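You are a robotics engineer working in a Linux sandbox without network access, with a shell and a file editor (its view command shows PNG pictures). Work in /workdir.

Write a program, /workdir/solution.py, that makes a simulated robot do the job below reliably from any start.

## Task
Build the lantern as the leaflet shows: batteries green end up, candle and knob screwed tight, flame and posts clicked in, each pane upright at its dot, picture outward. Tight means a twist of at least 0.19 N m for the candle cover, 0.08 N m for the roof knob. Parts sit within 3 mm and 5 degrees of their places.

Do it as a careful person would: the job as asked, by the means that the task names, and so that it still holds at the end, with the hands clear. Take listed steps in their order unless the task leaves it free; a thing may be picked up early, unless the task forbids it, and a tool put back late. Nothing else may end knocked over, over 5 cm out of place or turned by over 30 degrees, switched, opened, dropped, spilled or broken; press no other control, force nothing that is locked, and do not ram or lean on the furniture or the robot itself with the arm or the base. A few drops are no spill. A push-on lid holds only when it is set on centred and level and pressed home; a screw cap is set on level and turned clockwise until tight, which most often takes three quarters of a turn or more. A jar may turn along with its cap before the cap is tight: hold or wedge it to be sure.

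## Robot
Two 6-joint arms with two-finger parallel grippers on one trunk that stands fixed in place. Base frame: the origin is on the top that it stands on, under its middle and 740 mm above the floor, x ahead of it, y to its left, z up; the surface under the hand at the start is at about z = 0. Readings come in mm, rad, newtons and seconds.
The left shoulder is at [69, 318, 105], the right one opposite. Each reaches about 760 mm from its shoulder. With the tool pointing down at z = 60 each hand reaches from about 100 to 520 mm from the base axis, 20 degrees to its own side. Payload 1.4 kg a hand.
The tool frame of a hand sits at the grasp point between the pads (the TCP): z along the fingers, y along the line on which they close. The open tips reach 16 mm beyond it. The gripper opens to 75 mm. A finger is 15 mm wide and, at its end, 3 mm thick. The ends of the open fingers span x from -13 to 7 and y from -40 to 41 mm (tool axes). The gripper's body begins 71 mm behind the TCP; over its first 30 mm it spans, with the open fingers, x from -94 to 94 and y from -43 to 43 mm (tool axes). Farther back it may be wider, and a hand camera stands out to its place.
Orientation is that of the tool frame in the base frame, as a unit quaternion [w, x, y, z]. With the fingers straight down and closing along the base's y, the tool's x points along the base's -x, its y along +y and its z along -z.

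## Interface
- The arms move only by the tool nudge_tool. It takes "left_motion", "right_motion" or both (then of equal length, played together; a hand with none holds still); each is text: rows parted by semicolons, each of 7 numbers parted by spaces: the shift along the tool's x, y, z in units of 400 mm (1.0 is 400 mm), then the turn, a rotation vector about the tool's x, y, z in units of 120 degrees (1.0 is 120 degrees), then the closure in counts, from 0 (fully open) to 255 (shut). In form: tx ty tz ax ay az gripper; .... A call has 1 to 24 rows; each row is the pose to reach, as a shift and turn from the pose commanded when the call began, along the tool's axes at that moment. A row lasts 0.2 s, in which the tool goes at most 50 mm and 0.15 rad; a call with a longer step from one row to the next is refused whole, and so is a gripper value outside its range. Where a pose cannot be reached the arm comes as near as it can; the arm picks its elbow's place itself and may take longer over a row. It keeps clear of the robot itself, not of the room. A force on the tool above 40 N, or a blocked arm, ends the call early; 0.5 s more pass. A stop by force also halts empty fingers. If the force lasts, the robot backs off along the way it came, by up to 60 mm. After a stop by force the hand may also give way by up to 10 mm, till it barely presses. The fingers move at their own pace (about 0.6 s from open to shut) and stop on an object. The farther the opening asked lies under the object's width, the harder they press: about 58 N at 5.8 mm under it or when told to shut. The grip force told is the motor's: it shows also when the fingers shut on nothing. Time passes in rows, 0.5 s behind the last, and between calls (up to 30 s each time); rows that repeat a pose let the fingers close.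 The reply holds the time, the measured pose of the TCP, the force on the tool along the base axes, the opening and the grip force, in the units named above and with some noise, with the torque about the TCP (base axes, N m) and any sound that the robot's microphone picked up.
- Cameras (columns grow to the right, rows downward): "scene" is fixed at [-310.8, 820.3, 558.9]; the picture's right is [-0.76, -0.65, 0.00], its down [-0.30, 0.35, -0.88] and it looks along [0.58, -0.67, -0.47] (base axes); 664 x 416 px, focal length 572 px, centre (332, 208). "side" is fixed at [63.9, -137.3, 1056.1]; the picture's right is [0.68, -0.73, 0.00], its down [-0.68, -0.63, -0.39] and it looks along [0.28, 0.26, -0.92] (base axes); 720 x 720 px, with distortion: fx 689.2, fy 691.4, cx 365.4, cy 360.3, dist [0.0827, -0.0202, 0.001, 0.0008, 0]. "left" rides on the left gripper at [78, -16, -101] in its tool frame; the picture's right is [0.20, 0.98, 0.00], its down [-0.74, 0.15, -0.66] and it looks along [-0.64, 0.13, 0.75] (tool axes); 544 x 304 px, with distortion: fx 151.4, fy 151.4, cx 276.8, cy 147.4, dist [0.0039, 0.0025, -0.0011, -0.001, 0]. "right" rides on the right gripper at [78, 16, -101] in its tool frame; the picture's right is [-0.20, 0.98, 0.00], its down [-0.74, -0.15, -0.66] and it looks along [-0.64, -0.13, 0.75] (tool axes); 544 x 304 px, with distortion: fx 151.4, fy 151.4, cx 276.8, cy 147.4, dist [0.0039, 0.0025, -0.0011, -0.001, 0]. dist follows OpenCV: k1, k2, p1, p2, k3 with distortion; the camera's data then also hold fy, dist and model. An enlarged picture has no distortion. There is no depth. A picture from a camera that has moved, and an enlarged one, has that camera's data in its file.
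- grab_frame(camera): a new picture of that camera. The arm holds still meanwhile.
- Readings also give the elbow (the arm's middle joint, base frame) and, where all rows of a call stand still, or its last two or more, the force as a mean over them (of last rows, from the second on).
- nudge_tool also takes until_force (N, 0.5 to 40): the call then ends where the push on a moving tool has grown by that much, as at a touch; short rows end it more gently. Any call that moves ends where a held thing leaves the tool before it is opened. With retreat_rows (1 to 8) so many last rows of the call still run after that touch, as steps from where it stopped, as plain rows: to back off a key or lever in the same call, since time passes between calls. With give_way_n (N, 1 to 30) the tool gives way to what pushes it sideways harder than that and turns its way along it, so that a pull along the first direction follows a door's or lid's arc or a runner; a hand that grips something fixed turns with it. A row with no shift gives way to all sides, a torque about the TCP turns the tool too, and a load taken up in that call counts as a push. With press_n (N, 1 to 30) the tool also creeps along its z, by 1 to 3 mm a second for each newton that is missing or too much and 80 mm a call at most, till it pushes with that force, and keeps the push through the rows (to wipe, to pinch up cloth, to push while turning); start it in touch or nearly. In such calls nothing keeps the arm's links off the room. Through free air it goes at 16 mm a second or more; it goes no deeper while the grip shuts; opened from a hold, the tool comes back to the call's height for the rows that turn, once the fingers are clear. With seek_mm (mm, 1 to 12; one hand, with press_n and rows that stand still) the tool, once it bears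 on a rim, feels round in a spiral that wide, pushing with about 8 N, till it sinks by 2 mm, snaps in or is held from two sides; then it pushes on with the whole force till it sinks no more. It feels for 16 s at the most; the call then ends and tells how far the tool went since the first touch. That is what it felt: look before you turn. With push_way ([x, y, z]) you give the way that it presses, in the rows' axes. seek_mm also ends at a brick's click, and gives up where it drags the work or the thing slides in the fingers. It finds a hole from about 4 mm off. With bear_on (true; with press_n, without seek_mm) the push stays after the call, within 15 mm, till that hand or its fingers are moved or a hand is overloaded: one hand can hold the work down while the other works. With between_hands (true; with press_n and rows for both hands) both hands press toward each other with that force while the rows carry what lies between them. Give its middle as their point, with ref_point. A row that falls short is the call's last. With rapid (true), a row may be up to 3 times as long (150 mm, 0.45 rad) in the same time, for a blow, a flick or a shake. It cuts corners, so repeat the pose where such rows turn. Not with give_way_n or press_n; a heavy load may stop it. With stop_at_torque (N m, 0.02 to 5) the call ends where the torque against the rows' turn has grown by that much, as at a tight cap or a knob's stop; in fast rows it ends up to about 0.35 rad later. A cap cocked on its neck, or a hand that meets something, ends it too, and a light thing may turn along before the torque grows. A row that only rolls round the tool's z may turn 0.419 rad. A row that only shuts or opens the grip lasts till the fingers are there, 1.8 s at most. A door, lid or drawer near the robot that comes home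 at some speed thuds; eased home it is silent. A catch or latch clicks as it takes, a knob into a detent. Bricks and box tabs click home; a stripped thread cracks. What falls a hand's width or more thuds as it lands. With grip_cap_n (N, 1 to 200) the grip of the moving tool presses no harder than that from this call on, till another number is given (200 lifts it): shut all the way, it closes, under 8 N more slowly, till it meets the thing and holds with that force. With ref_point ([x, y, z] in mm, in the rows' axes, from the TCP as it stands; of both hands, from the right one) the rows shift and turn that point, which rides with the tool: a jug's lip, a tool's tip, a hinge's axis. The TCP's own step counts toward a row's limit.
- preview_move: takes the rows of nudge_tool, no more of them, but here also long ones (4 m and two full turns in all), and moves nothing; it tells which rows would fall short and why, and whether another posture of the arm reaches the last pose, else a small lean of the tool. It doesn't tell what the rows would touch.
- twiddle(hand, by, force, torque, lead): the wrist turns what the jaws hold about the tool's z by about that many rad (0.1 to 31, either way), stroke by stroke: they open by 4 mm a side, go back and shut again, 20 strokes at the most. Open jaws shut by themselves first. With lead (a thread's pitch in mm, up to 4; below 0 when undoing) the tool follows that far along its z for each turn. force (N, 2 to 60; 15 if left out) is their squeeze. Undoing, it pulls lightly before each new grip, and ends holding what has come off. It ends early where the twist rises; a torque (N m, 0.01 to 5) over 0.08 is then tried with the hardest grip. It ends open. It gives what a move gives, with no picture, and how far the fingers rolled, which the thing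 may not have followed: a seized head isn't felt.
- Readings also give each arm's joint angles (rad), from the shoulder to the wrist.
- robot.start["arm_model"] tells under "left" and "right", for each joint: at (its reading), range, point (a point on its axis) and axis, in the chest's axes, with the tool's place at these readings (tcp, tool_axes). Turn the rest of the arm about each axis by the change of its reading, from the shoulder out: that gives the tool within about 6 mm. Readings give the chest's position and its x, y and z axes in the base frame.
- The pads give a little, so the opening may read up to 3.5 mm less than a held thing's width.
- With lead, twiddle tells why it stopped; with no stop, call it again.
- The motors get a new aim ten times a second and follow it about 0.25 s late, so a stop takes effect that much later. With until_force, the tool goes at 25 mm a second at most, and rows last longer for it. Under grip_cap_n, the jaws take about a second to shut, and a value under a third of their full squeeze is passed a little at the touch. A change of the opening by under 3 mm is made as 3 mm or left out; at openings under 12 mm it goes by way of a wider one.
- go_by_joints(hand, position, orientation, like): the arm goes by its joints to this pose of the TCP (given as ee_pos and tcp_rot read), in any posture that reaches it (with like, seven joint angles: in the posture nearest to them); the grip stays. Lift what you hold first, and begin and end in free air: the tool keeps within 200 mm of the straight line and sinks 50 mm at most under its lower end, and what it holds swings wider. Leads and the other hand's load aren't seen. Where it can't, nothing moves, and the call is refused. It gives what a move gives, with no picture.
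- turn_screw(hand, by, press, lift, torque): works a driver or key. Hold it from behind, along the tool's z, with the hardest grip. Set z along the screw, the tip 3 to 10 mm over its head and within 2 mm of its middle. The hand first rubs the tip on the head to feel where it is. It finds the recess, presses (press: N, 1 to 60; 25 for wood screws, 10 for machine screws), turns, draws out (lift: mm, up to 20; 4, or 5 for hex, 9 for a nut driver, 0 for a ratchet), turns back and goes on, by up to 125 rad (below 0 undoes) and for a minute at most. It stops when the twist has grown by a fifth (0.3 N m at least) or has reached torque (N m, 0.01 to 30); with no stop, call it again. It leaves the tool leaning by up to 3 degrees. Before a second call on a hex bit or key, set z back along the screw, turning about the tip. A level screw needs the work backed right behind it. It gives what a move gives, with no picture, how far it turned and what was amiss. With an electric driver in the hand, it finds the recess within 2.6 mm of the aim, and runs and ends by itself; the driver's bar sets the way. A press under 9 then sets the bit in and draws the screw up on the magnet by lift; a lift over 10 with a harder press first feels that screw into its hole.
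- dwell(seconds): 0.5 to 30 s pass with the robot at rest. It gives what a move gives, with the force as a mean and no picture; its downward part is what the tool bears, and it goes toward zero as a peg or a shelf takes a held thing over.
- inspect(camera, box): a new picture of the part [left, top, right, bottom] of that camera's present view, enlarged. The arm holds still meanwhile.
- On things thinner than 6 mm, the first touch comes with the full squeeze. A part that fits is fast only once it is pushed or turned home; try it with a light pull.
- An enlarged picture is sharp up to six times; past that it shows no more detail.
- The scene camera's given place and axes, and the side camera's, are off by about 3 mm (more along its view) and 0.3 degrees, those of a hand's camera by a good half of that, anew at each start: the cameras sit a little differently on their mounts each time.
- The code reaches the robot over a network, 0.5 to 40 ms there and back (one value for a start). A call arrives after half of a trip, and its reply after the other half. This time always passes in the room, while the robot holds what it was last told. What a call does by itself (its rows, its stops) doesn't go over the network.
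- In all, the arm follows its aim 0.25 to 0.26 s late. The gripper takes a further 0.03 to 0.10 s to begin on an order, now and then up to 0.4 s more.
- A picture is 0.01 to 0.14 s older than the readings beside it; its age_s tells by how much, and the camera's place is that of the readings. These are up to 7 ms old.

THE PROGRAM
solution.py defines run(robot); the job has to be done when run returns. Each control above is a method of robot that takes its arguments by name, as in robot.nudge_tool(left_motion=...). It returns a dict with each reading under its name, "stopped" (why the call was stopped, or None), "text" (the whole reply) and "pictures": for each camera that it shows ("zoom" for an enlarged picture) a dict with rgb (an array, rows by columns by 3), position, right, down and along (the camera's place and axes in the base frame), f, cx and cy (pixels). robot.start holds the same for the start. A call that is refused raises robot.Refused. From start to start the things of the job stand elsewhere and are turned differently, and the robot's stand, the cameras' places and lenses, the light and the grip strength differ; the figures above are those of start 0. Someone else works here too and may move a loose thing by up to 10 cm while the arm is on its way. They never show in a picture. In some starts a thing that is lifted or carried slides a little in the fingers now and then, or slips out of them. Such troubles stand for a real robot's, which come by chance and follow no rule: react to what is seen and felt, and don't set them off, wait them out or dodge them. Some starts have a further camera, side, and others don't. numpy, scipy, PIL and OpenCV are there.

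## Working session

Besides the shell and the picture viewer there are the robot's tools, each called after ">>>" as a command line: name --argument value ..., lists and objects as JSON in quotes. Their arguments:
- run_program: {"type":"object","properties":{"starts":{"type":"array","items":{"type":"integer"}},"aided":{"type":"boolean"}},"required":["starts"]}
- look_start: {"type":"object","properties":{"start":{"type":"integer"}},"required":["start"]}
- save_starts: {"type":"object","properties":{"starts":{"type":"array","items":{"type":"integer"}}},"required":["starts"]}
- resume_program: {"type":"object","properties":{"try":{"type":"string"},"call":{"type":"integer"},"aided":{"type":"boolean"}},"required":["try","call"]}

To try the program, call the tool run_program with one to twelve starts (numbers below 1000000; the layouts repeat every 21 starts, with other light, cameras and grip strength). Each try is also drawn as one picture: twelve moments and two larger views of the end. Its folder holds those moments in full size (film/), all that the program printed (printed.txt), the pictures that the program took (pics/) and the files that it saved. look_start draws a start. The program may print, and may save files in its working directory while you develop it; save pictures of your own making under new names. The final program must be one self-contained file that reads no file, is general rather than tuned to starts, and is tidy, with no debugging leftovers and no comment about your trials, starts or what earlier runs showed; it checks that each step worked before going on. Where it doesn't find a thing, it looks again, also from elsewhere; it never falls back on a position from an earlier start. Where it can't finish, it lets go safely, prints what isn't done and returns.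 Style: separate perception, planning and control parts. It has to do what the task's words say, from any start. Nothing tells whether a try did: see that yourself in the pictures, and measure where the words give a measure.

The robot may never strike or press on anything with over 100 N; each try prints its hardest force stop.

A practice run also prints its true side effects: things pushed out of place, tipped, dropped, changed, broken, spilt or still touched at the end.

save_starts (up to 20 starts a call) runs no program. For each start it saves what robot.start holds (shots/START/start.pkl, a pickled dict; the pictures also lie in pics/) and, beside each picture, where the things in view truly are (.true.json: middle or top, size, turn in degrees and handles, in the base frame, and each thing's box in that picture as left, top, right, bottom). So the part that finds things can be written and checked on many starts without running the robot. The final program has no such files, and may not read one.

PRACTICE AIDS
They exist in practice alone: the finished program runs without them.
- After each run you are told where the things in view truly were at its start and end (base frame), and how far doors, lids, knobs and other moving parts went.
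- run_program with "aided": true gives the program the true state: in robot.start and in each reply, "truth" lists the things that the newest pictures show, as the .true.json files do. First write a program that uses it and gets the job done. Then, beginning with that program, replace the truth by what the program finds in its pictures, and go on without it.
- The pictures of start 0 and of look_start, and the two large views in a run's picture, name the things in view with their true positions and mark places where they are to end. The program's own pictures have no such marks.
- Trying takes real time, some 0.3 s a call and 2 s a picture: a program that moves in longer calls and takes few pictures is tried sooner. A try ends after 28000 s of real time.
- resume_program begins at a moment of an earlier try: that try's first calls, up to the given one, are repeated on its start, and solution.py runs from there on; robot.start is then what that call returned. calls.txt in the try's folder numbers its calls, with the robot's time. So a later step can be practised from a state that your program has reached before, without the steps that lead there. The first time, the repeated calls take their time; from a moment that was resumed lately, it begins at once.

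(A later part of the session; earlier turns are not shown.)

```bash
cd /workdir && cat src/k_skills.py
```

```text
# ============================================================================
# Control: handling parts
# ============================================================================

def squeezed(kind, T, tool, grip):
    """Where a thing at T ends when the fingers of this tool close on it; one that is met askew may stay half so."""
    across = tool[:3, 1]
    T = about(apply(tool, (0, 0, 10)), turn_onto(T[:3, :3] @ (grip[:3, 1] * (1, 1, 0.5)), across)) @ T
    middle = apply(T, grip[:3, 3] if kind.folds else kind.holds[0][0])
    return shift(*across * ((tool[:3, 3] - middle) @ across)) @ T


class Worker:
    """Takes, carries and seats parts, looking before and after each move."""

    def __init__(self, belief, eyes, arms):
        self.belief, self.eyes, self.arms = belief, eyes, arms
        self.clicks_before, self.grip = 0, None

    # ---- looking

    def outline(self, thing):
        return apply(self.belief.frame(thing), thing.kind.corners)

    def check(self, cameras, thing, may_hide=False):
        """Looks at a thing, which has to be about where it is believed to be."""
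        if self.eyes.look(cameras, [thing], self.outline(thing)).get(thing, may_hide) < Eyes.ENOUGH:
            raise Lost(thing)

    def watch(self, hand, point, things, postures_to_come):
        """Brings the other hand's camera to look at a point from the side."""
        belief, mate = self.belief, OTHER[hand]
        own = unit((self.eyes.eye(hand)[:3, 3] - point)[:2])

        def wish(offsets):
            distance = np.linalg.norm(offsets, axis=1)
            return ((distance - 200) / 110) ** 2 + ((offsets[:, 2] / distance - 0.45) / 0.3) ** 2 + 1.5 * (unit(offsets[:, :2]) @ own) ** 2

        room = Room(belief, mate, other=np.vstack([belief.posture(hand), postures_to_come]))
        goal = viewpoint(self.eyes, mate, [point], wish, room, belief.balls(hand), things, 32.0)
        if goal is not None:
            self.arms.go(mate, goal)

    def study_joint(self, cameras, thing, seat):
        """Looks at a part together with what it goes into."""
        mouth = seat.place(self.belief) @ shift(0, 0, seat.mouths[0] + thing.kind.low[2])
        points = np.vstack([self.outline(thing), apply(mouth, ring(max(thing.kind.radius, 45), 0))])
        return self.eyes.look(cameras, [thing] + seat.marks, points, 10)

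    def confirm(self, cameras, thing, seat, shares=()):
        """Studies a joint, and makes sure that both of its sides have been seen."""
        shares = dict(shares)
        for some in (cameras, ["scene", "side"]):
            for seen, share in self.study_joint(some, thing, seat).items():
                shares[seen] = max(share, shares.get(seen, 0))
            missing = [] if shares.get(thing, 0) >= Eyes.ENOUGH else [thing]
            if max(shares.get(mark, 0) for mark in seat.marks) < Eyes.ENOUGH:
                missing.insert(0, root_of(seat.parent))
            if not missing:
                return
        raise Lost(missing[0])

    def offset(self, thing, seat):
        """How far a part is from its seat: sideways at its worst corner, and in height."""
        kind = thing.kind
        T = inverse(seat.place(self.belief)) @ self.belief.frame(thing)
        feet = kind.corners[::2] if kind.folds else vec(0, 0, kind.low[2])[None]
        moves = apply(T, feet) - feet
        return float(np.linalg.norm(moves[:, :2], axis=1).max()), float(moves[:, 2].mean())

    def seated(self, seat):
        aside, height = self.offset(seat.occupant, seat)
        return aside < 2 and abs(height) < 1.5 and tilt_of(self.belief.frame(seat.occupant)) < 3.5 * DEG

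    def entered(self, seat):
        aside, height = self.offset(seat.occupant, seat)
        return aside < 2.5 and height < seat.mouths[-1] - 1.5 and (seat.clicks or tilt_of(self.belief.frame(seat.occupant)) < 8 * DEG)

    def touched(self, thing, seat, much=1.0):
        """Allows for a part and the lantern having shifted in a contact."""
        self.belief.loosen(root_of(seat.parent), much * spreads(0.7, 0, 0, 0.01))
        if seat.parent.kind in (FRAME, ROOF):
            self.belief.loosen(seat.parent, much * spreads(0.2, 0.4, 0.003, 0.003))
        if thing.parent in HANDS:
            self.belief.loosen(thing, much * vec(0.4, 0.2, 0.4, 0.01, 0.02, 0.005), self.belief.frame(thing.parent) @ shift(0, 0, 6))

    # ---- taking and letting go

    def reach(self, hand, tool, opening=None):
        """Takes a hand to a pose, with the other one out of the way."""
        goal = self.arms.postures_for(hand, tool)[0]
        if travel(self.belief.posture(OTHER[hand]), REST) > 60:
            self.arms.go(OTHER[hand], REST)
        self.arms.go(hand, goal, opening)
        self.arms.learn_sag(hand)

    def straddle(self, thing, hand, grip):
        """Comes down on a thing by sight, with the fingers open."""
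        belief, arms, kind = self.belief, self.arms, thing.kind

        def tool(height):
            return raised(belief.foot(hand), belief.frame(thing) @ grip, height)

        hover = float(hover_for(kind, belief.frame(thing), tool(0)))
        opening = grasp_costs(belief, hand, thing, tool(0))[1]
        thing.tried.append(tool(0))
        self.reach(hand, tool(hover), opening)
        self.check([hand], thing)
        for height in (hover - 10, 10):
            arms.hover(hand, tool(height))
            self.check([hand], thing, may_hide=True)
        for way in ((8, 0), (0,), (0,)):
            arms.creep(hand, *(tool(height) for height in way), step=4)
            self.eyes.look([hand], [thing], self.outline(thing))
            miss = apply(inverse(tool(0)) @ belief.frame(hand), (0, 0, 8)) - (0, 0, 8)
            trace("miss", miss.round(1))
            if math.hypot(miss[0], miss[2]) < 3.5 and abs(miss[1]) < 5:
                return
            if norm(miss) > 6:
                break
        raise Trouble(f"the fingers do not come down round the {kind.name}")

    def grasp(self, thing, hand, grip):
        self.straddle(thing, hand, grip)
        self.shut(thing, hand)

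    def shut(self, thing, hand):
        self.arms.set_opening(hand, 0)
        if abs(self.belief.opening[hand] - thing.kind.width + 1.5) > 3.5:
            raise Lost(thing)

    def take_hold(self, thing, hand, grip):
        """Takes in that a thing now rides between the fingers."""
        belief = self.belief
        T, self.grip = squeezed(thing.kind, belief.frame(thing), belief.frame(hand), grip), grip
        belief.put(thing, T, vec(0.7, 0.15, 0.7, 0.01, 0.03, 0.01), hand, belief.frame(hand) @ shift(0, 0, 6))
        belief.loosen(thing, abs(grip[2, 1]) * spreads(3, 0, 0, 0.5), shift(*apply(T, thing.kind.middle)))

    def lift(self, hand, height):
        self.arms.hover(hand, *(raised(self.belief.foot(hand), self.belief.frame(hand), z) for z in (16, height)), step=9)

    def take_up(self, thing, hand, grip):
        """Lifts a thing on which the fingers have shut, and looks how it hangs."""
        self.take_hold(thing, hand, grip)
        self.lift(hand, 40)
        self.belief.jolt(thing, 0.3)
        self.eyes.look([hand], [thing], self.outline(thing))

    def pick(self, thing, hand, grip):
        self.grasp(thing, hand, grip)
        thing.home = thing.home or (thing.parent, thing.local)
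        self.take_up(thing, hand, grip)

    def let_go(self, thing, hand):
        """Opens the fingers and lifts them clear of a thing."""
        self.arms.set_opening(hand, release_for(thing.kind))
        self.lift(hand, float(hover_for(thing.kind, self.belief.frame(thing), self.belief.frame(hand))))

    def leave_in(self, thing, seat, height):
        """Takes in that a part now stands in its seat, at about this height."""
        self.belief.put(thing, seat.place(self.belief) @ shift(0, 0, height), spreads(0.6, 3, 0.02, 0.015), seat.parent)
        seat.occupant = thing

    def release(self, thing, seat):
        """Leaves a held part in its seat, and looks how it sits there."""
        hand = thing.parent
        self.leave_in(thing, seat, max(self.offset(thing, seat)[1], 0))
        self.arms.relax(hand)
        self.let_go(thing, hand)
        self.touched(thing, seat)
        self.confirm([hand, OTHER[hand]], thing, seat)

    def withdraw(self, hand):
        """Lifts a hand straight up, with its fingers open if they hold nothing, until it is clear of things."""
        belief, arms = self.belief, self.arms
        if not belief.held(hand) and arms.closure[hand] == 255:
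            arms.set_opening(hand, belief.opening[hand] + 14)
        room, tool = Room(belief, hand), belief.frame(hand)
        Q = eased_postures(room.foot, [shift(0, 0, z) @ tool for z in range(0, 160, 10)], room.error)
        Q = Q[:max(np.argmin(np.append(room.slack(Q) > 0.0, False)), 1)]
        gaps = room.clearance(np.nan_to_num(Q), 0.5)
        rise = 10 * np.argmax(np.minimum(gaps, 20))
        if rise:
            arms.line(hand, shift(0, 0, rise) @ tool, step=8)

    def find_in_hand(self, thing):
        """Looks how a thing has slid in the fingers."""
        for much in (1.0, 2.0):
            self.belief.jolt(thing, much)
            if self.eyes.look([thing.parent], [thing], self.outline(thing), 25).get(thing, 0) >= Eyes.ENOUGH:
                return
        raise Lost(thing)

    # ---- seating

    def tool_for(self, thing, seat, height):
        return seat.place(self.belief) @ shift(0, 0, height) @ inverse(thing.local)

    def approach(self, thing, seat):
        """Brings a held part over its seat, turned as suits the arm, with the other hand watching."""
        belief, hand, kind, top = self.belief, thing.parent, thing.kind, seat.mouths[0]
        cost = turn_costs(belief, thing, seat)
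        if not np.isfinite(cost).any():
            raise Trouble(f"the {kind.name} cannot reach its seat in this grip")
        seat.local = seat.local @ likenesses(kind)[cost.argmin()]
        self.reach(hand, self.tool_for(thing, seat, top + 14))
        self.touched(thing, seat, 2)
        shares = self.study_joint([hand], thing, seat)
        lower = postures(belief.foot(hand), np.array([self.tool_for(thing, seat, z) for z in (0, top / 2)]))
        self.watch(hand, apply(seat.place(belief), (0, 0, top + kind.low[2])), [thing, seat.parent], lower)
        self.confirm([OTHER[hand]], thing, seat, shares)

    def gauge(self, thing, seat, touched=0.0):
        """Looks with both hands' cameras how far a held part is from its seat, after a contact that was so hard."""
        self.touched(thing, seat, touched)
        self.study_joint([thing.parent, OTHER[thing.parent]], thing, seat)
        return self.offset(thing, seat)

    def aim(self, thing, seat, mouth):
        """Brings a held part to hang just over an opening, well centred. Tells its height."""
        self.arms.hover(thing.parent, self.tool_for(thing, seat, mouth + 4.5), step=8)
        for leeway in (0.0, 0.15, 0.3, 1.5, 3.0):
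            aside, height = self.gauge(thing, seat)
            trace("aim", (aside, height - mouth))
            if aside < seat.play + leeway and height < mouth + 6.5 + 3 * leeway:
                return height
            self.arms.creep(thing.parent, self.tool_for(thing, seat, mouth + 3))
        raise Trouble(f"the {thing.kind.name} cannot be brought over its seat")

    def enter(self, thing, seat, mouth):
        """Feels a held part into an opening, lifting and aiming anew when it lands on the rim."""
        arms, hand, snug = self.arms, thing.parent, thing.kind in (FLAME, KNOB)
        for _ in range(8):
            height = self.aim(thing, seat, mouth)
            arms.creep(hand, self.tool_for(thing, seat, height - 0.5), self.tool_for(thing, seat, mouth - 4.5))
            for newtons in (0, 4, 8):
                if newtons:
                    arms.press(hand, apply(self.belief.frame(thing), (0, 0, 0)), newtons)
                aside, height = self.gauge(thing, seat, 1)
                trace("down", newtons, (aside, height - mouth))
                if height < mouth - 2.5 and aside < 2.5:
                    return
                if snug and (height < mouth - 0.8 and aside < 1.2 or newtons == 8 and aside < 0.6):
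                    return
                if aside > seat.play + 0.8:
                    break
        raise Trouble(f"the {thing.kind.name} does not go in")

    def lower(self, thing, seat, goal):
        """Slides a part that has entered down to this height."""
        height = self.offset(thing, seat)[1]
        while height > goal + 30:
            self.arms.line(thing.parent, self.tool_for(thing, seat, height - 28), step=5)
            before, height = height, self.gauge(thing, seat, 1)[1]
            trace("lower", self.offset(thing, seat))
            if height > before - 8:
                raise Trouble(f"the {thing.kind.name} is stuck")
        self.arms.line(thing.parent, self.tool_for(thing, seat, goal), step=4)

    def push_home(self, thing, seat):
        """Pushes a held part down, harder each time, until it has clicked or has come to its floor."""
        arms, hand = self.arms, thing.parent
        for newtons in (12, 20, 27, 33) if seat.clicks else (3, 8, 16):
            if seat.clicks and tilt_of(self.belief.frame(thing)) > 4 * DEG:
                arms.creep(hand, self.tool_for(thing, seat, self.offset(thing, seat)[1]))
            stopped = arms.press(hand, apply(self.belief.frame(thing), (0, 0, 0)), newtons)
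            arms.relax(hand)
            height, clicked = self.gauge(thing, seat, 2)[1], arms.clicks > self.clicks_before
            trace("push", newtons, self.offset(thing, seat), clicked, round(tilt_of(self.belief.frame(thing)) / DEG))
            if height < 1.5 and (clicked or not seat.clicks) or height < 0.5 and newtons > 30:
                return True
            if stopped:
                break
        return False

    def fasten(self, thing, seat):
        """Pushes or screws home a held part that is in its seat, and lets go of it."""
        seat.fast = False
        thing.tried.append(self.belief.frame(thing.parent))
        try:
            seat.fast = self.screw(thing, seat) if seat.twist else self.push_home(thing, seat)
        finally:
            if thing.parent in HANDS:
                self.release(thing, seat)

    def insert(self, thing, seat):
        """Takes a held part all the way into its seat, and leaves it there."""
        self.approach(thing, seat)
        self.clicks_before = self.arms.clicks
        for mouth in seat.mouths:
            if mouth != seat.mouths[0]:
                self.lower(thing, seat, mouth + 8)
            self.enter(thing, seat, mouth)
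        if not seat.clicks and not seat.twist or self.offset(thing, seat)[1] > 7:
            self.lower(thing, seat, -2)
        self.fasten(thing, seat)

    def refit(self, thing, seat, hand, grip):
        """Takes hold again of a part that is in its seat but not home, and fastens it."""
        belief = self.belief
        T = belief.frame(thing)
        lower = postures(belief.foot(hand), np.array([shift(0, 0, z) @ T @ grip for z in (0, 40)]))
        self.grasp(thing, hand, grip)
        self.take_hold(thing, hand, grip)
        seat.local = seat.local @ turn_z(yaw_of(inverse(seat.place(belief)) @ belief.frame(thing)) * (thing.kind.folds == 0))
        self.clicks_before = self.arms.clicks
        try:
            self.watch(hand, T[:3, 3], [thing, seat.parent], lower)
        finally:
            self.fasten(thing, seat)

    def stand(self, thing, tool):
        """Lowers a held part onto the table, with the tool about at this pose."""
        belief, arms, hand, kind = self.belief, self.arms, thing.parent, thing.kind

        def above(height):
            return shift(0, 0, height) @ on_table(kind, tool @ thing.local) @ inverse(thing.local)

        self.reach(hand, above(30))
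        self.eyes.look([hand], [thing], self.outline(thing))
        arms.hover(hand, above(7))
        arms.line(hand, above(-2.5), step=2)
        arms.relax(hand)
        T = belief.frame(thing)
        belief.put(thing, on_table(kind, T if tilt_of(T) > 0.7 else flattened(T)), spreads(3, 0.3, 0.02, 0.06))

    def set_down(self, thing, tool):
        """Leaves a held part on the table."""
        hand = thing.parent
        self.stand(thing, tool)
        self.let_go(thing, hand)
        self.check([hand], thing)

    def straighten(self, thing, tool):
        """Rests a part that has slid in the fingers on the table, and takes it again as it was taken at first."""
        hand = thing.parent
        self.stand(thing, tool)
        self.arms.set_opening(hand, release_for(thing.kind))
        self.eyes.look([hand], [thing], self.outline(thing))
        self.arms.creep(hand, self.belief.frame(thing) @ self.grip, step=4)
        self.shut(thing, hand)
        self.take_up(thing, hand, self.grip)

    def square_up(self, thing, hand, grip):
        """Turns a lying part that is met askew by nearly shutting the fingers on it; a squeeze might shoot it away."""
        belief, kind = self.belief, thing.kind
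        self.straddle(thing, hand, grip)
        for gap in (12, 7, 2):
            self.arms.set_opening(hand, kind.width + gap)
        belief.put(thing, on_table(kind, squeezed(kind, belief.frame(thing), belief.frame(hand), grip)), spreads(4, 0.3, 0.02, 0.4))
        self.let_go(thing, hand)
        self.check([hand], thing)

    def shift_over(self, thing, hand, grip, tool):
        """Moves a part to another place on the table."""
        if abs(grip[2, 1]) > 0.55:
            return self.square_up(thing, hand, grip)
        self.pick(thing, hand, grip)
        self.set_down(thing, tool)

    # ---- turning

    def arc(self, tool, centre, angle, room):
        """Poses of a tool round an upright axis, as far toward this angle as the arm has room."""
        steps = np.arange(1, int(abs(angle) / 0.1) + 1) * math.copysign(0.1, angle)
        tools = shift(*centre) @ turns(2, steps) @ shift(*-centre) @ tool
        Q = postures(room.foot, tools)
        own = room.own_gap(np.nan_to_num(Q))
        able = (room.slack(Q) > 0.05) & (Q[:, 2] > 0.5) & (room.clearance(np.nan_to_num(Q)) > 2) & (own >= np.minimum(own[:1], 16))
        return tools[:np.argmin(np.append(able, False))]

    def regrip(self, thing, seat, room):
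        """Lets go of a part on its thread and takes it again as far back as the arm goes."""
        belief, arms, hand = self.belief, self.arms, thing.parent

        def facing():
            T = belief.frame(thing)
            return T @ turn_z(yaw_of(inverse(T) @ belief.frame(hand) @ inverse(self.grip)))

        arms.relax(hand)
        belief.put(thing, seat.place(belief) @ shift(0, 0, self.offset(thing, seat)[1]), spreads(0.2, 0.4, 0.005), seat.parent)
        seat.occupant = thing
        arms.set_opening(hand, open_for(thing.kind))
        T = facing()
        tools = self.arc(T @ self.grip, T[:3, 3], 4.2, room)
        if len(tools):
            self.arms.swing(hand, tools, T[:3, 3])
        self.touched(thing, seat)
        self.confirm([OTHER[hand], hand], thing, seat)
        thing.local = inverse(belief.frame(seat.parent)) @ facing()
        arms.creep(hand, belief.frame(thing) @ self.grip)
        self.shut(thing, hand)
        self.take_hold(thing, hand, self.grip)

    def screw(self, thing, seat):
        """Turns a held part down its thread until it stands still under the seat's twist.

        The hand's push holds the lantern on the table, so the twist stays below what turns the lantern along.
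        """
        belief, hand, base = self.belief, thing.parent, root_of(seat.parent)
        room = Room(belief, hand, open_for(thing.kind), ignore=[thing])
        firm = 45 * seat.twist - 2
        newtons, turned, height = 4.0, 0.0, self.offset(thing, seat)[1]
        while turned < 30 + 75 / seat.pitch and newtons < firm + 13:
            centre, free = belief.frame(thing)[:3, 3], ((height - 0.6) / seat.pitch - 0.25) * 2 * math.pi
            span = 0.25 if newtons >= firm else np.clip(free / 2, 0.5, 4.2)
            tools = self.arc(belief.frame(hand), centre, -span - 0.01, room)
            stroke, stopped = 0.1 * len(tools), None
            turned += stroke + 0.1
            if len(tools) >= 2:
                before, dragged = inverse(belief.frame(base)) @ belief.frame(thing), 0.3 * stroke * (stroke < 0.8)
                stopped = self.arms.swing(hand, tools, centre, newtons)
                felt = self.arms.reply[hand + "_ft_torque"][2]
                belief.put(base, belief.frame(base) @ turn_z(-dragged), spreads(1.5, 0.1, 0.002, max(dragged, 0.05)))
                self.touched(thing, seat)
                self.confirm([OTHER[hand], hand], thing, seat)
                gained = stroke + wrap(yaw_of(before) - yaw_of(inverse(belief.frame(base)) @ belief.frame(thing)) - stroke)
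                height = self.offset(thing, seat)[1]
                trace("screw", (stroke, gained, felt, height))
                if gained < 0.3 * stroke and not stopped:
                    if newtons >= firm and (felt >= seat.twist or newtons > firm + 3):
                        return height < 1.1
                    newtons = max(newtons + 4, firm)
                elif height < 0.3 * seat.pitch - 0.1 or gained < 0.7 * stroke:
                    newtons = max(newtons, firm)
            if stopped or stroke < span - 0.1:
                self.regrip(thing, seat, room)
        return False

    def slide(self, base, handles, goal):
        """Slides the lantern over the table to a pose, by one of the handles."""
        belief, arms = self.belief, self.arms
        for stretch in range(5):
            distance, angle = gap_between(belief.frame(base), goal)
            if distance < 10 and angle < 0.12:
                return
            hand, handle, grip, path = plan_slide(belief, base, handles, goal)
            if hand is None and stretch:
                return
            if hand is None:
                raise Trouble("the lantern cannot be slid")
            self.grasp(handle, hand, grip)
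            start, tool = belief.frame(base), belief.frame(hand)
            self.arms.swing(hand, path @ inverse(path[0]) @ tool, tool[:3, 3])
            arms.relax(hand)
            belief.put(base, flattened(belief.frame(hand) @ inverse(tool) @ start), spreads(3, 0.1, 0.002, 0.04))
            self.let_go(handle, hand)
            self.check([hand, "scene"], base)
            trace("slid", gap_between(belief.frame(base), goal))
```

```bash
cd /workdir && cat src/l_scout.py src/c_parts.py src/j_control.py
```

```text
# ============================================================================
# Control: taking the cameras round the table
# ============================================================================

class Scout:
    """Moves the hands' cameras until all things have been found."""

    def __init__(self, belief, eyes, arms):
        self.belief, self.eyes, self.arms = belief, eyes, arms
        self.finder = Finder(belief, eyes)
        self.fixed = [camera for camera in eyes.lenses if camera not in HANDS]
        self.visits = []

    def study_fingers(self, hand):
        points = apply(self.belief.frame(hand), box_corners((-20, 7), (-55, 55), (-30, 16)))
        self.eyes.study(self.eyes.close_up(hand, points, 5), self.belief.fingers[hand].values(), jolts=False)

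    def survey(self):
        """Finds the whole kit."""
        belief, arms, finder = self.belief, self.arms, self.finder
        for hand in HANDS:
            arms.anchor(hand)
            arms.follow(hand, [belief.posture(hand) - vec(0, 0.5, 0, 0, 0, 0), REST], closure=0)
        for hand in HANDS:
            for k, posture in enumerate(SURVEY):
                arms.go(hand, posture * vec(SIDE[hand], 1, 1, 1, SIDE[hand], SIDE[hand]), margin=36)
                finder.scan(self.eyes.panorama(hand))
                if k < 3:
                    self.study_fingers(hand)
            arms.go(hand, REST)
        for camera in self.fixed:
            finder.scan(self.eyes.panorama(camera))
        tried = []
        while finder.missing() and len(tried) < 24:
            doubtful = [t for kind in finder.missing() for t in finder.loose(kind) if not finder.sure(t) and tried.count(t) < 3]
            tried.append(doubtful[0] if doubtful else None)
            self.peek(apply(belief.frame(tried[-1]), tried[-1].kind.middle) if doubtful else self.least_seen())
        if finder.missing():
            raise Trouble("not found: " + ", ".join(kind.name for kind in finder.missing()))
        finder.settle()

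    def least_seen(self, centre=None, reach=160.0):
        """The spot that the cameras have seen least of, near a centre or near any known thing."""
        centres = [self.belief.frame(t)[:3, 3] for t in self.finder.loose() if t.kind is not BAR] if centre is None else [centre]
        beyond = np.maximum(cdist(TABLE_SPOTS, centres or [np.zeros(3)]).min(1) - reach, 0)
        best = np.argmin(self.finder.covered + beyond / 120)
        self.finder.covered += 0.5 * (np.linalg.norm(TABLE_SPOTS - TABLE_SPOTS[best], axis=1) < 70)
        return TABLE_SPOTS[best]

    def go_to_see(self, point, distance, steepness, ignore):
        """Brings a hand's camera to see a point from a side that has not been tried. Tells which hand, if any."""
        belief = self.belief
        earlier = unit(np.reshape([eye for spot, eye in self.visits if norm(spot - point) < 80], (-1, 3)) - point)

        def wish(offsets):
            lengths, ways = np.linalg.norm(offsets, axis=1), unit(offsets)
            again = np.maximum((ways @ earlier.T).max(1, initial=0) - 0.8, 0)
            return ((lengths - distance) / 90) ** 2 + (np.maximum(steepness - ways[:, 2], 0) / 0.15) ** 2 + 25 * again

        near = "left" if point[1] > 0 else "right"
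        for hand in sorted(HANDS, key=lambda h: (belief.held(h) is not None, h != near)):
            goal = viewpoint(self.eyes, hand, [point], wish, Room(belief, hand, other=REST), ignore=ignore, margin=40)
            if goal is not None:
                self.arms.go(OTHER[hand], REST)
                self.arms.go(hand, goal, margin=36)
                self.visits.append((point, self.eyes.eye(hand)[:3, 3]))
                return hand
        return None

    def peek(self, point, reach=0.0):
        """Scans the table round a point."""
        belief = self.belief
        ignore = [t for t in belief.things if root_of(t).lost or norm(apply(belief.frame(t), t.kind.middle) - point) < 30]
        hand = self.go_to_see(point, 280, 0.72, ignore)
        if hand:
            self.finder.scan(self.eyes.panorama(hand), reach)

    def behold(self, thing):
        """Tells whether a thing shows on its parent, from one of several sides."""
        self.visits = []
        for _ in range(3):
            T = self.belief.frame(thing)
            hand = self.go_to_see(apply(T, thing.kind.middle + 0.3 * thing.kind.high * UP), 200, 0.4, [thing])
            if hand and self.eyes.look([hand], [thing, thing.parent], apply(T, thing.kind.points), 30).get(thing, 0) >= 0.5:
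                return True
        return False

    def recover(self, thing):
        """Finds again a thing on the table that has been moved or has fallen."""
        belief, finder = self.belief, self.finder
        last = belief.frame(thing)[:3, 3] * (1, 1, 0) + 10 * UP
        if thing.kind not in QUARRIES:
            raise Trouble(f"the {thing.kind.name} has fallen and cannot be taken up")
        thing.sightings, finder.covered[:], self.visits = [], 0, []
        belief.jolt(thing)
        for attempt in range(16):
            reach = 135 if attempt < 2 else 260 if attempt < 6 else 900
            if not thing.lost:
                self.peek(apply(belief.frame(thing), thing.kind.middle), reach)
            elif attempt in (2, 6):
                for hand in HANDS:
                    self.arms.go(hand, REST)
                for camera in self.fixed:
                    finder.scan(self.eyes.panorama(camera), reach)
            else:
                self.peek(self.least_seen(last, reach / 2) if attempt else last, reach)
            if not thing.lost and finder.sure(thing):
                return finder.rest(thing)
        thing.lost = True
        raise Trouble(f"the {thing.kind.name} is not to be found")


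# ============================================================================
# Models: the kit
# ============================================================================

BASE_TOP, HOLDER_TOP, CELL_FLOOR, POST_TOP = 24.0, 38.0, 24.0, 134.0
POST_PITCH, CELL_PITCH, DOT_REACH = 48.0, 16.6, 61.0
SIDES = {"green": (0, -1), "blue": (1, 0), "pink": (0, 1), "yellow": (-1, 0)}
CORNERS = ((1, -1), (1, 1), (-1, 1), (-1, -1))


def base_shape():
    s = Shape().body(square(68.5, 0), square(68.5, BASE_TOP - 1.5)).body(ring(25.6, 20), ring(25.6, HOLDER_TOP - 1.2))
    s.oblong((69.75, 69.75), [(-9, 0.3), (0, 0.3), (0, 23.9), (-9, 23.9)], ["brown"] * 3, count=(14, 14), inset=9)
    for colour, (x, y) in SIDES.items():
        s.lathe([(9, 24.3), (5, 24.3), (0, 24.3)], ["brown", colour], (x * DOT_REACH, y * DOT_REACH), 14)
    for x, y in CORNERS:
        s.oblong((5, 5), [(3, BASE_TOP), (1, BASE_TOP), (0.5, BASE_TOP - 1), (0.5, 10)], ["brown", "brown", "hollow"],
                 (x * POST_PITCH, y * POST_PITCH), (3, 3), 0.5)
    s.lathe([(30, BASE_TOP), (25.65, BASE_TOP), (25.65, HOLDER_TOP), (20, HOLDER_TOP)], ["brown", "black", "black"],
            count=36, flanks=[1])
    for x in (-1, 0, 1):
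        s.lathe([(9, HOLDER_TOP), (7.45, HOLDER_TOP), (7.45, 25)], ["black", "hollow"], (x * CELL_PITCH, 0), 12)
    return s


def battery_shape(r=7.0, re=6.9, z0=0.3, zg=36.2, z1=49.5):
    s = Shape().body(ring(6.7, 0.5), ring(6.7, 49.3))
    return s.lathe([(0, z0), (re, z0), (r, 2), (r, zg), (r, 48), (re, z1), (0, z1)],
                   ["black", "black", "black", "lime", "lime", "lime"], count=18, skip=(2, 4), flanks=(2, 3))


def cover_shape(r=29.0, z0=0.0, z1=62.0):
    s = Shape().body(ring(28.8, 0.3, count=24), ring(28.8, 61.3, count=24))
    s.lathe([(20, z0), (r, z0), (r, z1), (20, z1)], ["wax", "wax", "wax top"], count=40, flanks=[1])
    return s.lathe([(9, z1), (3.0, z1 - 0.7), (3.0, 55)], ["wax top", "wax"], count=12)


def flame_shape(rp=2.7, z0=0.0, r0=1.9, rs=3.8, zs=6.8, r1=6.2, z1=9.6, r2=6.35, z2=17.5, r3=3.8, z3=25.9, r4=0.3, z4=34.0):
    s = Shape().body(ring(3.6, 7.3), ring(6, 10), ring(6.1, 17.8), ring(0.2, 33)).body(ring(2.5, 0.3), ring(2.5, 7))
    profile = [(0, z0), (r0, z0), (rp, 1.2), (rp, zs), (rs, zs), (r1, z1), (r2, z2), (r3, z3), (r4, z4)]
    return s.lathe(profile, ["wax"] * 3 + ["orange"] * 5, count=14, flanks=(2, 4, 5, 6, 7))


def post_shape(h=8.0, top=110.0, peg=12.0, hp=5.0, rt=3.5, zt=115.0, rc=2.3, zc=116.9):
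    s = Shape().body(square(7.8, 0.2), square(7.8, top - 0.3)).body(square(hp - 0.3, -peg + 0.5), square(hp - 0.3, 0))
    s.body(ring(3, top - 1, count=8), ring(3, zt, count=8))
    s.uprights((h, h), (0, top), "brown", count=16).uprights((hp, hp), (-peg + 1.5, 0), "brown", count=4)
    for x, y in CORNERS:
        s.oblong((2, 2), [(-1, top - 5), (0, top - 5), (0, top), (-1, top)], ["brown"] * 3, ((h - 2) * x, (h - 2) * y), (2, 2), skip=(1,))
    s.oblong((h, h), [(-2, 0), (0, 0), (0, 5)], ["brown"] * 2, count=(2, 2), inset=-2.5)
    s.oblong((hp - 0.6, hp - 0.6), [(-2, -peg), (0, -peg), (0.6, -peg + 1.5)], ["brown"] * 2, count=(3, 3))
    return s.lathe([(rt, top), (rt, zt), (rc, zc), (0, zc)], ["brown"] * 3, count=10, flanks=(0, 1))


def sheet_shape(material, w=43.1, t=1.45, top=109.0):
    s = Shape().body(box_corners((0.3 - w, w - 0.3), (0.15 - t, t - 0.15), (0.2, top - 0.2)))
    s.oblong((w, t), [(-1, 0), (0, 0), (0, top), (-1, top)], [material] * 3, count=(20, 1))
    return s.uprights((w, t), (0, top), material, count=20)


def frame_shape(h=60.75, z0=0.0, z1=7.9, o=35.15, r=3.85, c=0.5):
    s = Shape()
    for k in range(4):
        s.body(apply(turn_z(k * math.pi / 2), box_corners((-60, 60), (36, 60), (1.2, 6.8))))
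    s.oblong((h, h), [(-9, z0), (0, z0), (0, z1), (-9, z1)], ["brown"] * 3, count=(14, 14), inset=4)
    s.oblong((o, o), [(9, z1), (0, z1 - c), (0, z0 + c), (9, z0)], ["brown"] * 3, count=(10, 10), inset=2)
    for x, y in CORNERS:
        s.lathe([(9, z1), (r, z1 - c), (r, z0 + c), (9, z0)], ["brown", "hollow", "brown"], (x * POST_PITCH, y * POST_PITCH), 10)
    return s


def roof_shape(h=65.7, z0=6.5, z1=10.4, ha=19.0, za=41.5, hb=16.65, hb2=16.65, zb=60.0, r=2.4, zs=69.7, hp=34.0):
    s = Shape().body(square(h - 0.5, z0 + 0.3), square(h - 0.5, z1 - 0.3), square(ha - 0.5, za - 0.5))
    s.body(box_corners((0.7 - hb, hb - 0.7), (0.7 - hb2, hb2 - 0.7), (za - 3, zb + 0.5))).body(square(hp - 0.5, 0.3), square(hp - 0.5, z0))
    s.body(ring(2.6, zb - 1, count=8), ring(2.6, zs - 0.5, count=8))
    s.oblong((h, h), [(-9, z0), (0, z0), (0, z1), (ha - h, za)], ["slate"] * 3, count=(14, 14), inset=3)
    s.oblong((hb, hb2), [(0, za), (0, zb), (-5, zb)], ["slate"] * 2, count=(5, 5), inset=2).uprights((hb - 0.4, hb2 - 0.4), (za, zb - 1), "slate", count=4)
    s.oblong((hp, hp), [(-9, 0), (0, 0), (0, z0)], ["slate"] * 2, count=(8, 8), inset=2)
    for x, y in CORNERS:
        s.line(vec(h * x, h * y, z1), vec(ha * x, ha * y, za), [(x * (za - z1), 0, h - ha), (0, y * (za - z1), h - ha)], ("slate",) * 2, 10)
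    return s.lathe([(9, zb), (r, zb), (r, zs - 0.4), (0, zs - 0.4)], ["slate", "brass", "brass"], count=12, flanks=[1])


def knob_shape(r=11.4, z0=0.0, z1=12.4, r2=9.1, z2=18.2, r3=5.8, z3=22.7, z4=22.9):
    s = Shape().body(ring(r - 0.5, 0.4), ring(r - 0.5, z1), ring(r2 - 0.5, z2), ring(r3 - 0.5, z3 - 0.4))
    return s.lathe([(0, z0), (r, z0), (r, z1), (r2, z2), (r3, z3), (0.1, z4)], ["brass", "brass", "red", "red", "red"], count=20, flanks=(1, 2, 3, 4))


def board_shape(hx, hy, top):
    s = Shape().body(box_corners((0.5 - hx, hx - 0.5), (0.5 - hy, hy - 0.5), (0, top - 0.5)))
    return s.oblong((hx, hy), [(-5, 0), (0, 0), (0, top), (-5, top)], ["wood"] * 3, count=(int(hx / 5) + 1, int(hy / 5) + 1), inset=3)


def stand_shape(hx=35.0, hy=76.0, z0=4.0, near=38.0, far=58.0):
    s = board_shape(hx, hy, z0)
    for side in (-1, 1):
        middle, half = (0, side * (near + far) / 2), (hx, (far - near) / 2)
        s.body(box_corners((0.5 - hx, hx - 0.5), (side * near, side * far), (0, 17.5))).uprights(half, (z0, 18), "wood", middle, 3)
    return s


BASE = Kind("base", base_shape())
BATTERY = Kind("battery", battery_shape(), 0, 14.0, [((0, 0, 44), 8)], (-30, -15, 0, 12, 22, 32, 42), [((0, 0, 43), 5.5)])
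COVER = Kind("candle cover", cover_shape(), 0, 58.0, [((0, 0, 48), 10)], (-15, 0, 10, 20, 30, 40), [((0, 0, 38), 10)])
FLAME = Kind("flame", flame_shape(), 0, 12.8, [((0, 0, 15), 6.2), ((0, 0, 18.5), 6.2)],
             (-110, -90, -70, -48, -42, -20, 0, 22, 40, 70, 76, 80, 90, 110))
POST = Kind("post", post_shape(), 4, 16.0, [((0, 0, 80), 10), ((0, 0, 98), 10)], low_holds=[((0, 0, 95), 6)])
PANES = {colour: Kind(name + " pane", sheet_shape(colour), 1, 3.0, [((x, 0, z), 11) for x in (-6, 6) for z in (68, 78, 88)], (10, 16, 22, 28, 34, 41, 48))
         for colour, name in (("green", "giraffe"), ("blue", "fish"), ("pink", "flower"), ("yellow", "butterfly"))}
FRAME = Kind("top frame", frame_shape(), 4, 26.0, [((x, y, 5), 8) for x in (-8, 8) for y in (-48, 48)],
             low_holds=[((x, y, 4.5), 5.5) for x in (-8, 8) for y in (-48, 48)], low_tilts=(-12, 0, 12, 22))
ROOF = Kind("roof", roof_shape(), 4, 33.5, [((0, 0, 54), 8)])
KNOB = Kind("knob", knob_shape(), 0, 23.0, [((0, 0, 8.5), 6.5)], (-20, 0, 15, 22, 29, 36), [((0, 0, 7.5), 6.5)])
BAR = Kind("bar", board_shape(105, 22.5, 17), 2)
PANE_RACK = Kind("pane rack", board_shape(116, 60, 14), 2)
POST_RACK = Kind("post rack", board_shape(105, 30, 19), 2)
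STAND = Kind("stand", stand_shape(), 2)
LEAFLET = Kind("leaflet", sheet_shape("paper", 210, 1, 298))


# ============================================================================
# Control: moving the arms
# ============================================================================

class Trouble(Exception):
    """A step did not go as it should."""

    mended = False


class Lost(Trouble):
    """A thing is not where it was believed to be."""

    def __init__(self, thing):
        super().__init__(f"lost sight of the {thing.kind.name}")
        self.thing = thing


class Dropped(Lost):
    """A thing has slipped out of the fingers."""


def quaternion_of(T):
    x, y, z, w = Rotation.from_matrix(T[:3, :3]).as_quat()
    return [w, x, y, z]


class Arms:
    """Sends motions, given in true poses and postures, and keeps the belief's readings up to date."""

    def __init__(self, robot, belief):
        self.robot, self.belief = robot, belief
        self.reply, self.clicks = robot.start, 0
        self.aim = {hand: belief.q[hand].copy() for hand in HANDS}
        self.sag = {hand: np.zeros(6) for hand in HANDS}
        self.closure = {hand: 0 for hand in HANDS}
        self.adrift = {hand: True for hand in HANDS}

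    def _take(self, reply, approach=None):
        self.reply = reply
        self.belief.read(reply, approach)
        self.clicks += any(sound in reply["text"].partition("heard")[2] for sound in ("snap", "click"))
        return reply

    def play(self, hand, aims, closure=None):
        """Plays rows of read postures, with more between them where they lie far apart. Tells why it stopped early, or None."""
        closure, steps = self.closure[hand] if closure is None else closure, [self.aim[hand]]
        for aim in np.clip(aims, JOINT_LOW + 0.004, JOINT_HIGH - 0.004):
            count = math.ceil(max(gap_between(*link_frames(arm_foot(hand), np.array([steps[-1], aim]))[-1]) / vec(47, 0.143)))
            steps += list(np.linspace(steps[-1], aim, count + 2 if count > 1 else 2)[1:])
        for at in range(1, len(steps), 24):
            chunk = np.array(steps[at:at + 24])
            back = inverse(tool_pose(arm_foot(hand), self.aim[hand]))
            rows = ["%.6f %.6f %.6f %.6f %.6f %.6f %d" % (*twist_of(back @ T) / np.repeat([400, 120 * DEG], 3), closure)
                    for T in link_frames(arm_foot(hand), chunk)[-1]]
            reply = self.robot.nudge_tool(**{hand + "_motion": "; ".join(rows)})
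            trail = np.vstack([self.belief.q[hand], chunk])
            apart = np.abs(trail - chunk[-1]) > 0.012
            last = len(trail) - 1 - np.argmax(apart[::-1], axis=0)
            came = np.where(apart.any(0), trail[last, np.arange(6)], self.belief.q[hand])
            self._take(reply, None if reply["stopped"] else {hand: came})
            self.closure[hand], self.aim[hand] = closure, chunk[-1]
            stopped = reply["stopped"] or ("out of reach" if "out of reach" in reply["text"] else None)
            if stopped:
                self.aim[hand], self.adrift[hand] = self.belief.q[hand].copy(), True
            if "the robot's body" in reply["text"]:
                self.belief.wariness = min(self.belief.wariness + 2.5, 10)
            self.feel_loads()
            if stopped:
                return stopped
        return None

    def feel_loads(self):
        """Makes sure that the fingers still stand on what they are believed to hold."""
        for hand in HANDS:
            held = self.belief.held(hand)
            if held and self.closure[hand] == 255 and self.belief.opening[hand] < max(held.kind.width - 7, 0.25):
                raise Dropped(held)

    def anchor(self, hand):
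        """Makes the commanded pose known again, in free air, after the robot has changed it by itself."""
        if self.adrift[hand]:
            q = np.clip(self.belief.q[hand], JOINT_LOW + 0.02, JOINT_HIGH - 0.02)
            T = tool_pose(arm_foot(hand), q)
            try:
                self._take(self.robot.go_by_joints(hand=hand, position=T[:3, 3].tolist(), orientation=quaternion_of(T)))
            except self.robot.Refused:
                pass
            self.aim[hand], self.adrift[hand] = q, False

    def paced(self, hand, path, pace=1.0):
        """Rows along straight joins of read postures, easing in and out and slowing at corners."""
        rows = []
        for a, b in zip(path, path[1:]):
            tools = link_frames(arm_foot(hand), np.linspace(a, b, 9))[-1]
            need = max(max(d / 44, turn / 0.135) for d, turn in (gap_between(A, B) for A, B in zip(tools, tools[1:]))) * 8
            need = max(need, np.abs(b - a).max() / 0.17) / pace
            speeds = np.ones(1) if need < 0.5 else np.concatenate([[0.55], np.ones(max(math.ceil(need - 0.95), 0)), [0.4]])
            rows += [a + share * (b - a) for share in np.cumsum(speeds) / speeds.sum()]
        return rows

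    def follow(self, hand, path, closure=None, pace=1.0):
        """Goes from where the arm is through these true postures."""
        aims = [self.aim[hand]] + [self.belief.reading_for(hand, q) + self.sag[hand] for q in path]
        stopped = self.play(hand, self.paced(hand, aims, pace), closure)
        if stopped:
            raise Trouble(f"the {hand} arm was stopped on its way: {stopped}")

    def go(self, hand, goal, opening=None, margin=26.0, room=None):
        """Goes round all obstacles to a true posture."""
        belief = self.belief
        if opening is None and travel(belief.posture(hand), goal) < 1:
            return
        widest = max(belief.opening[hand], opening or 0)
        for share in (1.0, 0.6, 0.3):
            path = route(room or Room(belief, hand, widest), belief.posture(hand), goal, margin * share)
            if path is not None:
                self.anchor(hand)
                return self.follow(hand, path[1:], None if opening is None else closure_for(opening), 0.5 + share / 2)
        raise Trouble(f"no free way for the {hand} arm")

    def postures_for(self, hand, tools):
        Q = eased_postures(self.belief.foot(hand), tools, self.belief.joint_error(hand))
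        if np.isnan(Q).any():
            raise Trouble(f"out of the {hand} arm's reach")
        return Q

    def aims_for(self, hand, tools):
        return np.array([self.belief.reading_for(hand, q) for q in self.postures_for(hand, tools)]) + self.sag[hand]

    def line(self, hand, *goals, step=14.0, kept=0.0):
        """Moves the tool straight through true poses, by so many mm a row; each joint's command keeps up to so much of its lead."""
        self.anchor(hand)
        tools = [self.belief.frame(hand)]
        for goal in goals:
            distance, angle = gap_between(tools[-1], goal)
            count = max(1, math.ceil(max(distance / step, angle / 0.1)))
            tools += [blend(tools[-1], goal, (k + 1) / count) for k in range(count)]
        lead = self.aim[hand] - self.belief.q[hand] - self.sag[hand]
        kept = np.clip(lead, -kept, kept)
        return self.play(hand, self.aims_for(hand, tools[1:]) + np.linspace(lead, kept, len(tools))[1:])

    def creep(self, hand, *goals, step=1.5):
        """A short, exact move from free air: the joints are taken to lag after it as they do before it."""
        return self.line(hand, *goals, step=step, kept=0.012)

    def hover(self, hand, *goals, step=14.0):
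        """Moves straight through free air."""
        stopped = self.line(hand, *goals, step=step)
        if stopped == "out of reach" and gap_between(self.belief.frame(hand), goals[-1])[0] < 8:
            return
        if stopped:
            raise Trouble(f"the {hand} hand was stopped: {stopped}")
        self.learn_sag(hand)

    def learn_sag(self, hand):
        """Takes in how far the arm, at rest in free air, stays behind its command beyond what friction explains."""
        lag = self.aim[hand] - self.belief.q[hand] - self.sag[hand]
        self.sag[hand] = np.clip(self.sag[hand] + lag - 0.8 * np.clip(lag, -0.007, 0.007), -0.04, 0.04)

    def press(self, hand, point, newtons):
        """Pushes down at a point, from where the arm is."""
        self.anchor(hand)
        lead = bends(self.belief.foot(hand), self.belief.posture(hand)[None], point, newtons)[0]
        aim = self.belief.q[hand] + self.sag[hand] + lead
        return self.play(hand, self.paced(hand, [self.aim[hand], aim], 0.25) + [aim])

    def swing(self, hand, tools, point, newtons=0.0):
        """Follows tool poses while pushing down at a point."""
        self.anchor(hand)
        foot = self.belief.foot(hand)
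        return self.play(hand, self.aims_for(hand, tools) + bends(foot, self.postures_for(hand, tools), point, newtons))

    def relax(self, hand):
        """Takes the command back to where the arm is."""
        self.anchor(hand)
        self.play(hand, self.paced(hand, [self.aim[hand], self.belief.q[hand] + self.sag[hand]], 0.6))

    def set_opening(self, hand, opening):
        self.play(hand, [self.aim[hand]], closure_for(opening))


def closure_for(opening):
    return int(round(255 * (1 - np.clip(opening / FULL_OPENING, 0, 1))))
```

```bash
cd /workdir && cat src/b_shape.py | sed -n 120,190p; grep -n "outline" src/*.py; grep -n "class Seat" -A22 src/*.py; cat dev/ed.py
```

```text
            self.sweep(outline + vec(*centre, 0), outward, profile, materials, skip)
        return self

    def line(self, start, end, normals, materials, count):
        """A straight outer edge between two faces with these normals."""
        tangent = unit(np.subtract(end, start))
        first, second = (unit(n - tangent * (tangent @ n)) for n in np.array(normals, float))
        ways = unit(first * (first @ second) - second), unit(second * (first @ second) - first)
        share = ((np.arange(count) + 0.5) / count)[:, None]
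        self.add(start + share * np.subtract(end, start), tangent, (first, second), ways, materials)
        return self

    def uprights(self, half, heights, material, centre=(0, 0), count=8):
        """The four upright edges of a block."""
        for sx, sy in itertools.product((-1, 1), (-1, 1)):
            x, y = centre[0] + sx * half[0], centre[1] + sy * half[1]
            self.line(vec(x, y, heights[0]), vec(x, y, heights[1]), [(sx, 0, 0), (0, sy, 0)], (material,) * 2, count)
        return self

    def edges(self, eye):
        """The edges that face the eye: points, tangents, ways into the inner face, both materials."""
        S = self.samples
        sight = unit(eye - S[:, 0:3])
        first, second = (sight * S[:, 6:9]).sum(1) > 0.03, (sight * S[:, 12:15]).sum(1) > 0.03
        keep = (first != second) | (first & (S[:, 18] != S[:, 19]))
        way = np.where(first[:, None], S[:, 9:12], S[:, 15:18])
        inner = np.where(first, S[:, 18], S[:, 19])
        outer = np.where(first & second, S[:, 19], 0)
        rows = [np.column_stack([S[:, 0:6], way, inner, outer])[keep]]
        for centre, (r0, z0), (r1, z1), material in self.flanks:
            e = eye - centre
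            cosine = (r0 + (r1 - r0) / (z1 - z0) * (e[2] - z0)) / (math.hypot(e[0], e[1]) + 1e-9)
            if abs(cosine) < 0.98:
                count = int(np.clip(abs(z1 - z0) / 2.5, 2, 14))
                share = ((np.arange(count) + 0.5) / count)[:, None]
                for sign in (-1, 1):
                    a = math.atan2(e[1], e[0]) + sign * math.acos(cosine)
                    out = vec(math.cos(a), math.sin(a), 0)
                    step = out * (r1 - r0) + UP * (z1 - z0)
                    rest = np.concatenate([unit(step), -out, [material, 0]])
                    rows.append(np.hstack([centre + out * r0 + UP * z0 + share * step, np.tile(rest, (count, 1))]))
        return np.vstack(rows)



class Kind:
    """A sort of thing: its shape, how many turns about z leave it alike (0: any), and its width in a grip.

    A hold is a point of it between the pads, which close along its y, and how far that point
    lies inside the fingers' outline. The low holds and tilts are for when it lies on the table.
    """

    def __init__(self, name, shape, folds=1, width=0.0, holds=(), tilts=(0, 12, 22, 32, 42),
                 low_holds=(), low_tilts=(-75, -65, -55, -45, 45, 55, 65, 75), skin=0.4):
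        self.name, self.shape, self.folds, self.width, self.skin = name, shape, folds, width, skin
        self.holds, self.tilts = holds, tilts
        self.low_holds, self.low_tilts = (low_holds, low_tilts) if low_holds else (holds, tilts)
        corners = np.vstack([solid.corners for solid in shape.solids])
        self.low, self.high = corners.min(0), corners.max(0)
        self.middle = (self.low + self.high) / 2
        self.corners = box_corners(*zip(self.low, self.high))
        self.radius = float(np.linalg.norm(corners[:, :2], axis=1).max())
        seams = np.vstack([solid.seams for solid in shape.solids])
        share = np.linspace(0, 1, 15)[:, None, None]
        points = np.vstack([corners, (seams[:, 0] * share + seams[:, 1] * (1 - share)).reshape(-1, 3)])
        self.points = points[np.unique(np.round(points / max(7.0, self.radius / 5)), axis=0, return_index=True)[1]]
src/b_shape.py:93:    def sweep(self, outline, outward, profile, materials, skip=()):
src/b_shape.py:94:        """Edges of a profile of (offset, z), listed with the body on its left, run round an outline."""
src/b_shape.py:102:            points = outline + outward * profile[k][0] + UP * profile[k][1]
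src/b_shape.py:117:            outline, outward = np.zeros((n, 3)), np.zeros((n, 3))
src/b_shape.py:118:            outline[:, axis], outward[:, axis] = sign * half[axis], sign
src/b_shape.py:119:            outline[:, 1 - axis] = (half[1 - axis] - inset) * ((np.arange(n) + 0.5) * 2 / max(n, 1) - 1)
src/b_shape.py:120:            self.sweep(outline + vec(*centre, 0), outward, profile, materials, skip)
src/b_shape.py:169:    lies inside the fingers' outline. The low holds and tilts are for when it lies on the table.
src/h_find.py:66:    """Pairs of points just inside and outside the outlines of parts (kind, pose), and the materials inside."""
src/h_find.py:83:    """For each spot on the table: how well the outlines of parts fit there at best, and at which yaw."""
src/h_find.py:198:        """Turns a thing where its outline cannot tell.
src/h_find.py:238:        """The likeliest poses of a kind with its load, the best first. A ground is an outline (x and y ranges) and a way to rest there."""
src/h_find.py:241:        for outline, rest in grounds:
src/h_find.py:242:            spots = box_corners(*(np.arange(low, high, quarry.pitch) for low, high in outline), (0,))
src/h_find.py:289:        """Where a lost thing may rest: the table and, for a slim thing, the tops of flat ones. Gives heights and outlines."""
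src/h_find.py:301:            outline = [(max(c - reach, low), min(c + reach, high)) for c, (low, high) in zip(last[:2, 3], extent)]
src/h_find.py:302:            if all(low < high for low, high in outline):
src/h_find.py:303:                grounds += [(outline, shift(z=height) @ rest) for rest in quarry.rests + quarry.falls]
src/i_plan.py:375:    """Places on the table, inside the area's outline, with a free circle of this radius: the roomiest in each square of a pitch."""
src/k_skills.py:24:    def outline(self, thing):
src/k_skills.py:29:        if self.eyes.look(cameras, [thing], self.outline(thing)).get(thing, may_hide) < Eyes.ENOUGH:
src/k_skills.py:49:        points = np.vstack([self.outline(thing), apply(mouth, ring(max(thing.kind.radius, 45), 0))])
src/k_skills.py:116:            self.eyes.look([hand], [thing], self.outline(thing))
src/k_skills.py:149:        self.eyes.look([hand], [thing], self.outline(thing))
src/k_skills.py:192:            if self.eyes.look([thing.parent], [thing], self.outline(thing), 25).get(thing, 0) >= Eyes.ENOUGH:
src/k_skills.py:322:        self.eyes.look([hand], [thing], self.outline(thing))
src/k_skills.py:341:        self.eyes.look([hand], [thing], self.outline(thing))
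src/i_plan.py:267:class Seat:
src/i_plan.py-268-    """Where a part belongs: its pose on a parent, and how it is made fast there.
src/i_plan.py-269-
src/i_plan.py-270-    mouths are the heights over that pose at which it enters an opening, the highest first, and play is how
src/i_plan.py-271-    well it has to be aimed at them; marks are the things that show where the seat is; twist, in N m, and
src/i_plan.py-272-    pitch are for a thread.
src/i_plan.py-273-    """
src/i_plan.py-274-
src/i_plan.py-275-    def __init__(self, kind, parent, local, mouths=(0.0,), play=1.0, marks=(), clicks=False, twist=0.0, pitch=0.0, name=None):
src/i_plan.py-276-        self.kind, self.name, self.parent, self.local = kind, name or kind.name, parent, local
src/i_plan.py-277-        self.mouths, self.play, self.marks = mouths, play, list(marks)
src/i_plan.py-278-        self.clicks, self.twist, self.pitch = clicks, twist, pitch
src/i_plan.py-279-        self.push = 33.0 if clicks else 50 * twist
src/i_plan.py-280-        self.occupant, self.fast, self.moves = None, False, []
src/i_plan.py-281-
src/i_plan.py-282-    def place(self, belief):
src/i_plan.py-283-        return belief.frame(self.parent) @ self.local
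src/i_plan.py-284-
src/i_plan.py-285-
src/i_plan.py-286-def open_for(kind):
src/i_plan.py-287-    return min(kind.width + 18, FULL_OPENING)
src/i_plan.py-288-
src/i_plan.py-289-
def sub(p,a,b,n=1):
    p='/workdir/'+p;s=open(p).read();assert a in s,(p,a);open(p,'w').write(s.replace(a,b,n))
def between(p,a,b,new):
    """replace from the start of a up to (not including) b; b=None: to the end"""
    p='/workdir/'+p;s=open(p).read();i=s.index(a);j=len(s) if b is None else s.index(b,i+1);open(p,'w').write(s[:i]+new+s[j:])
```

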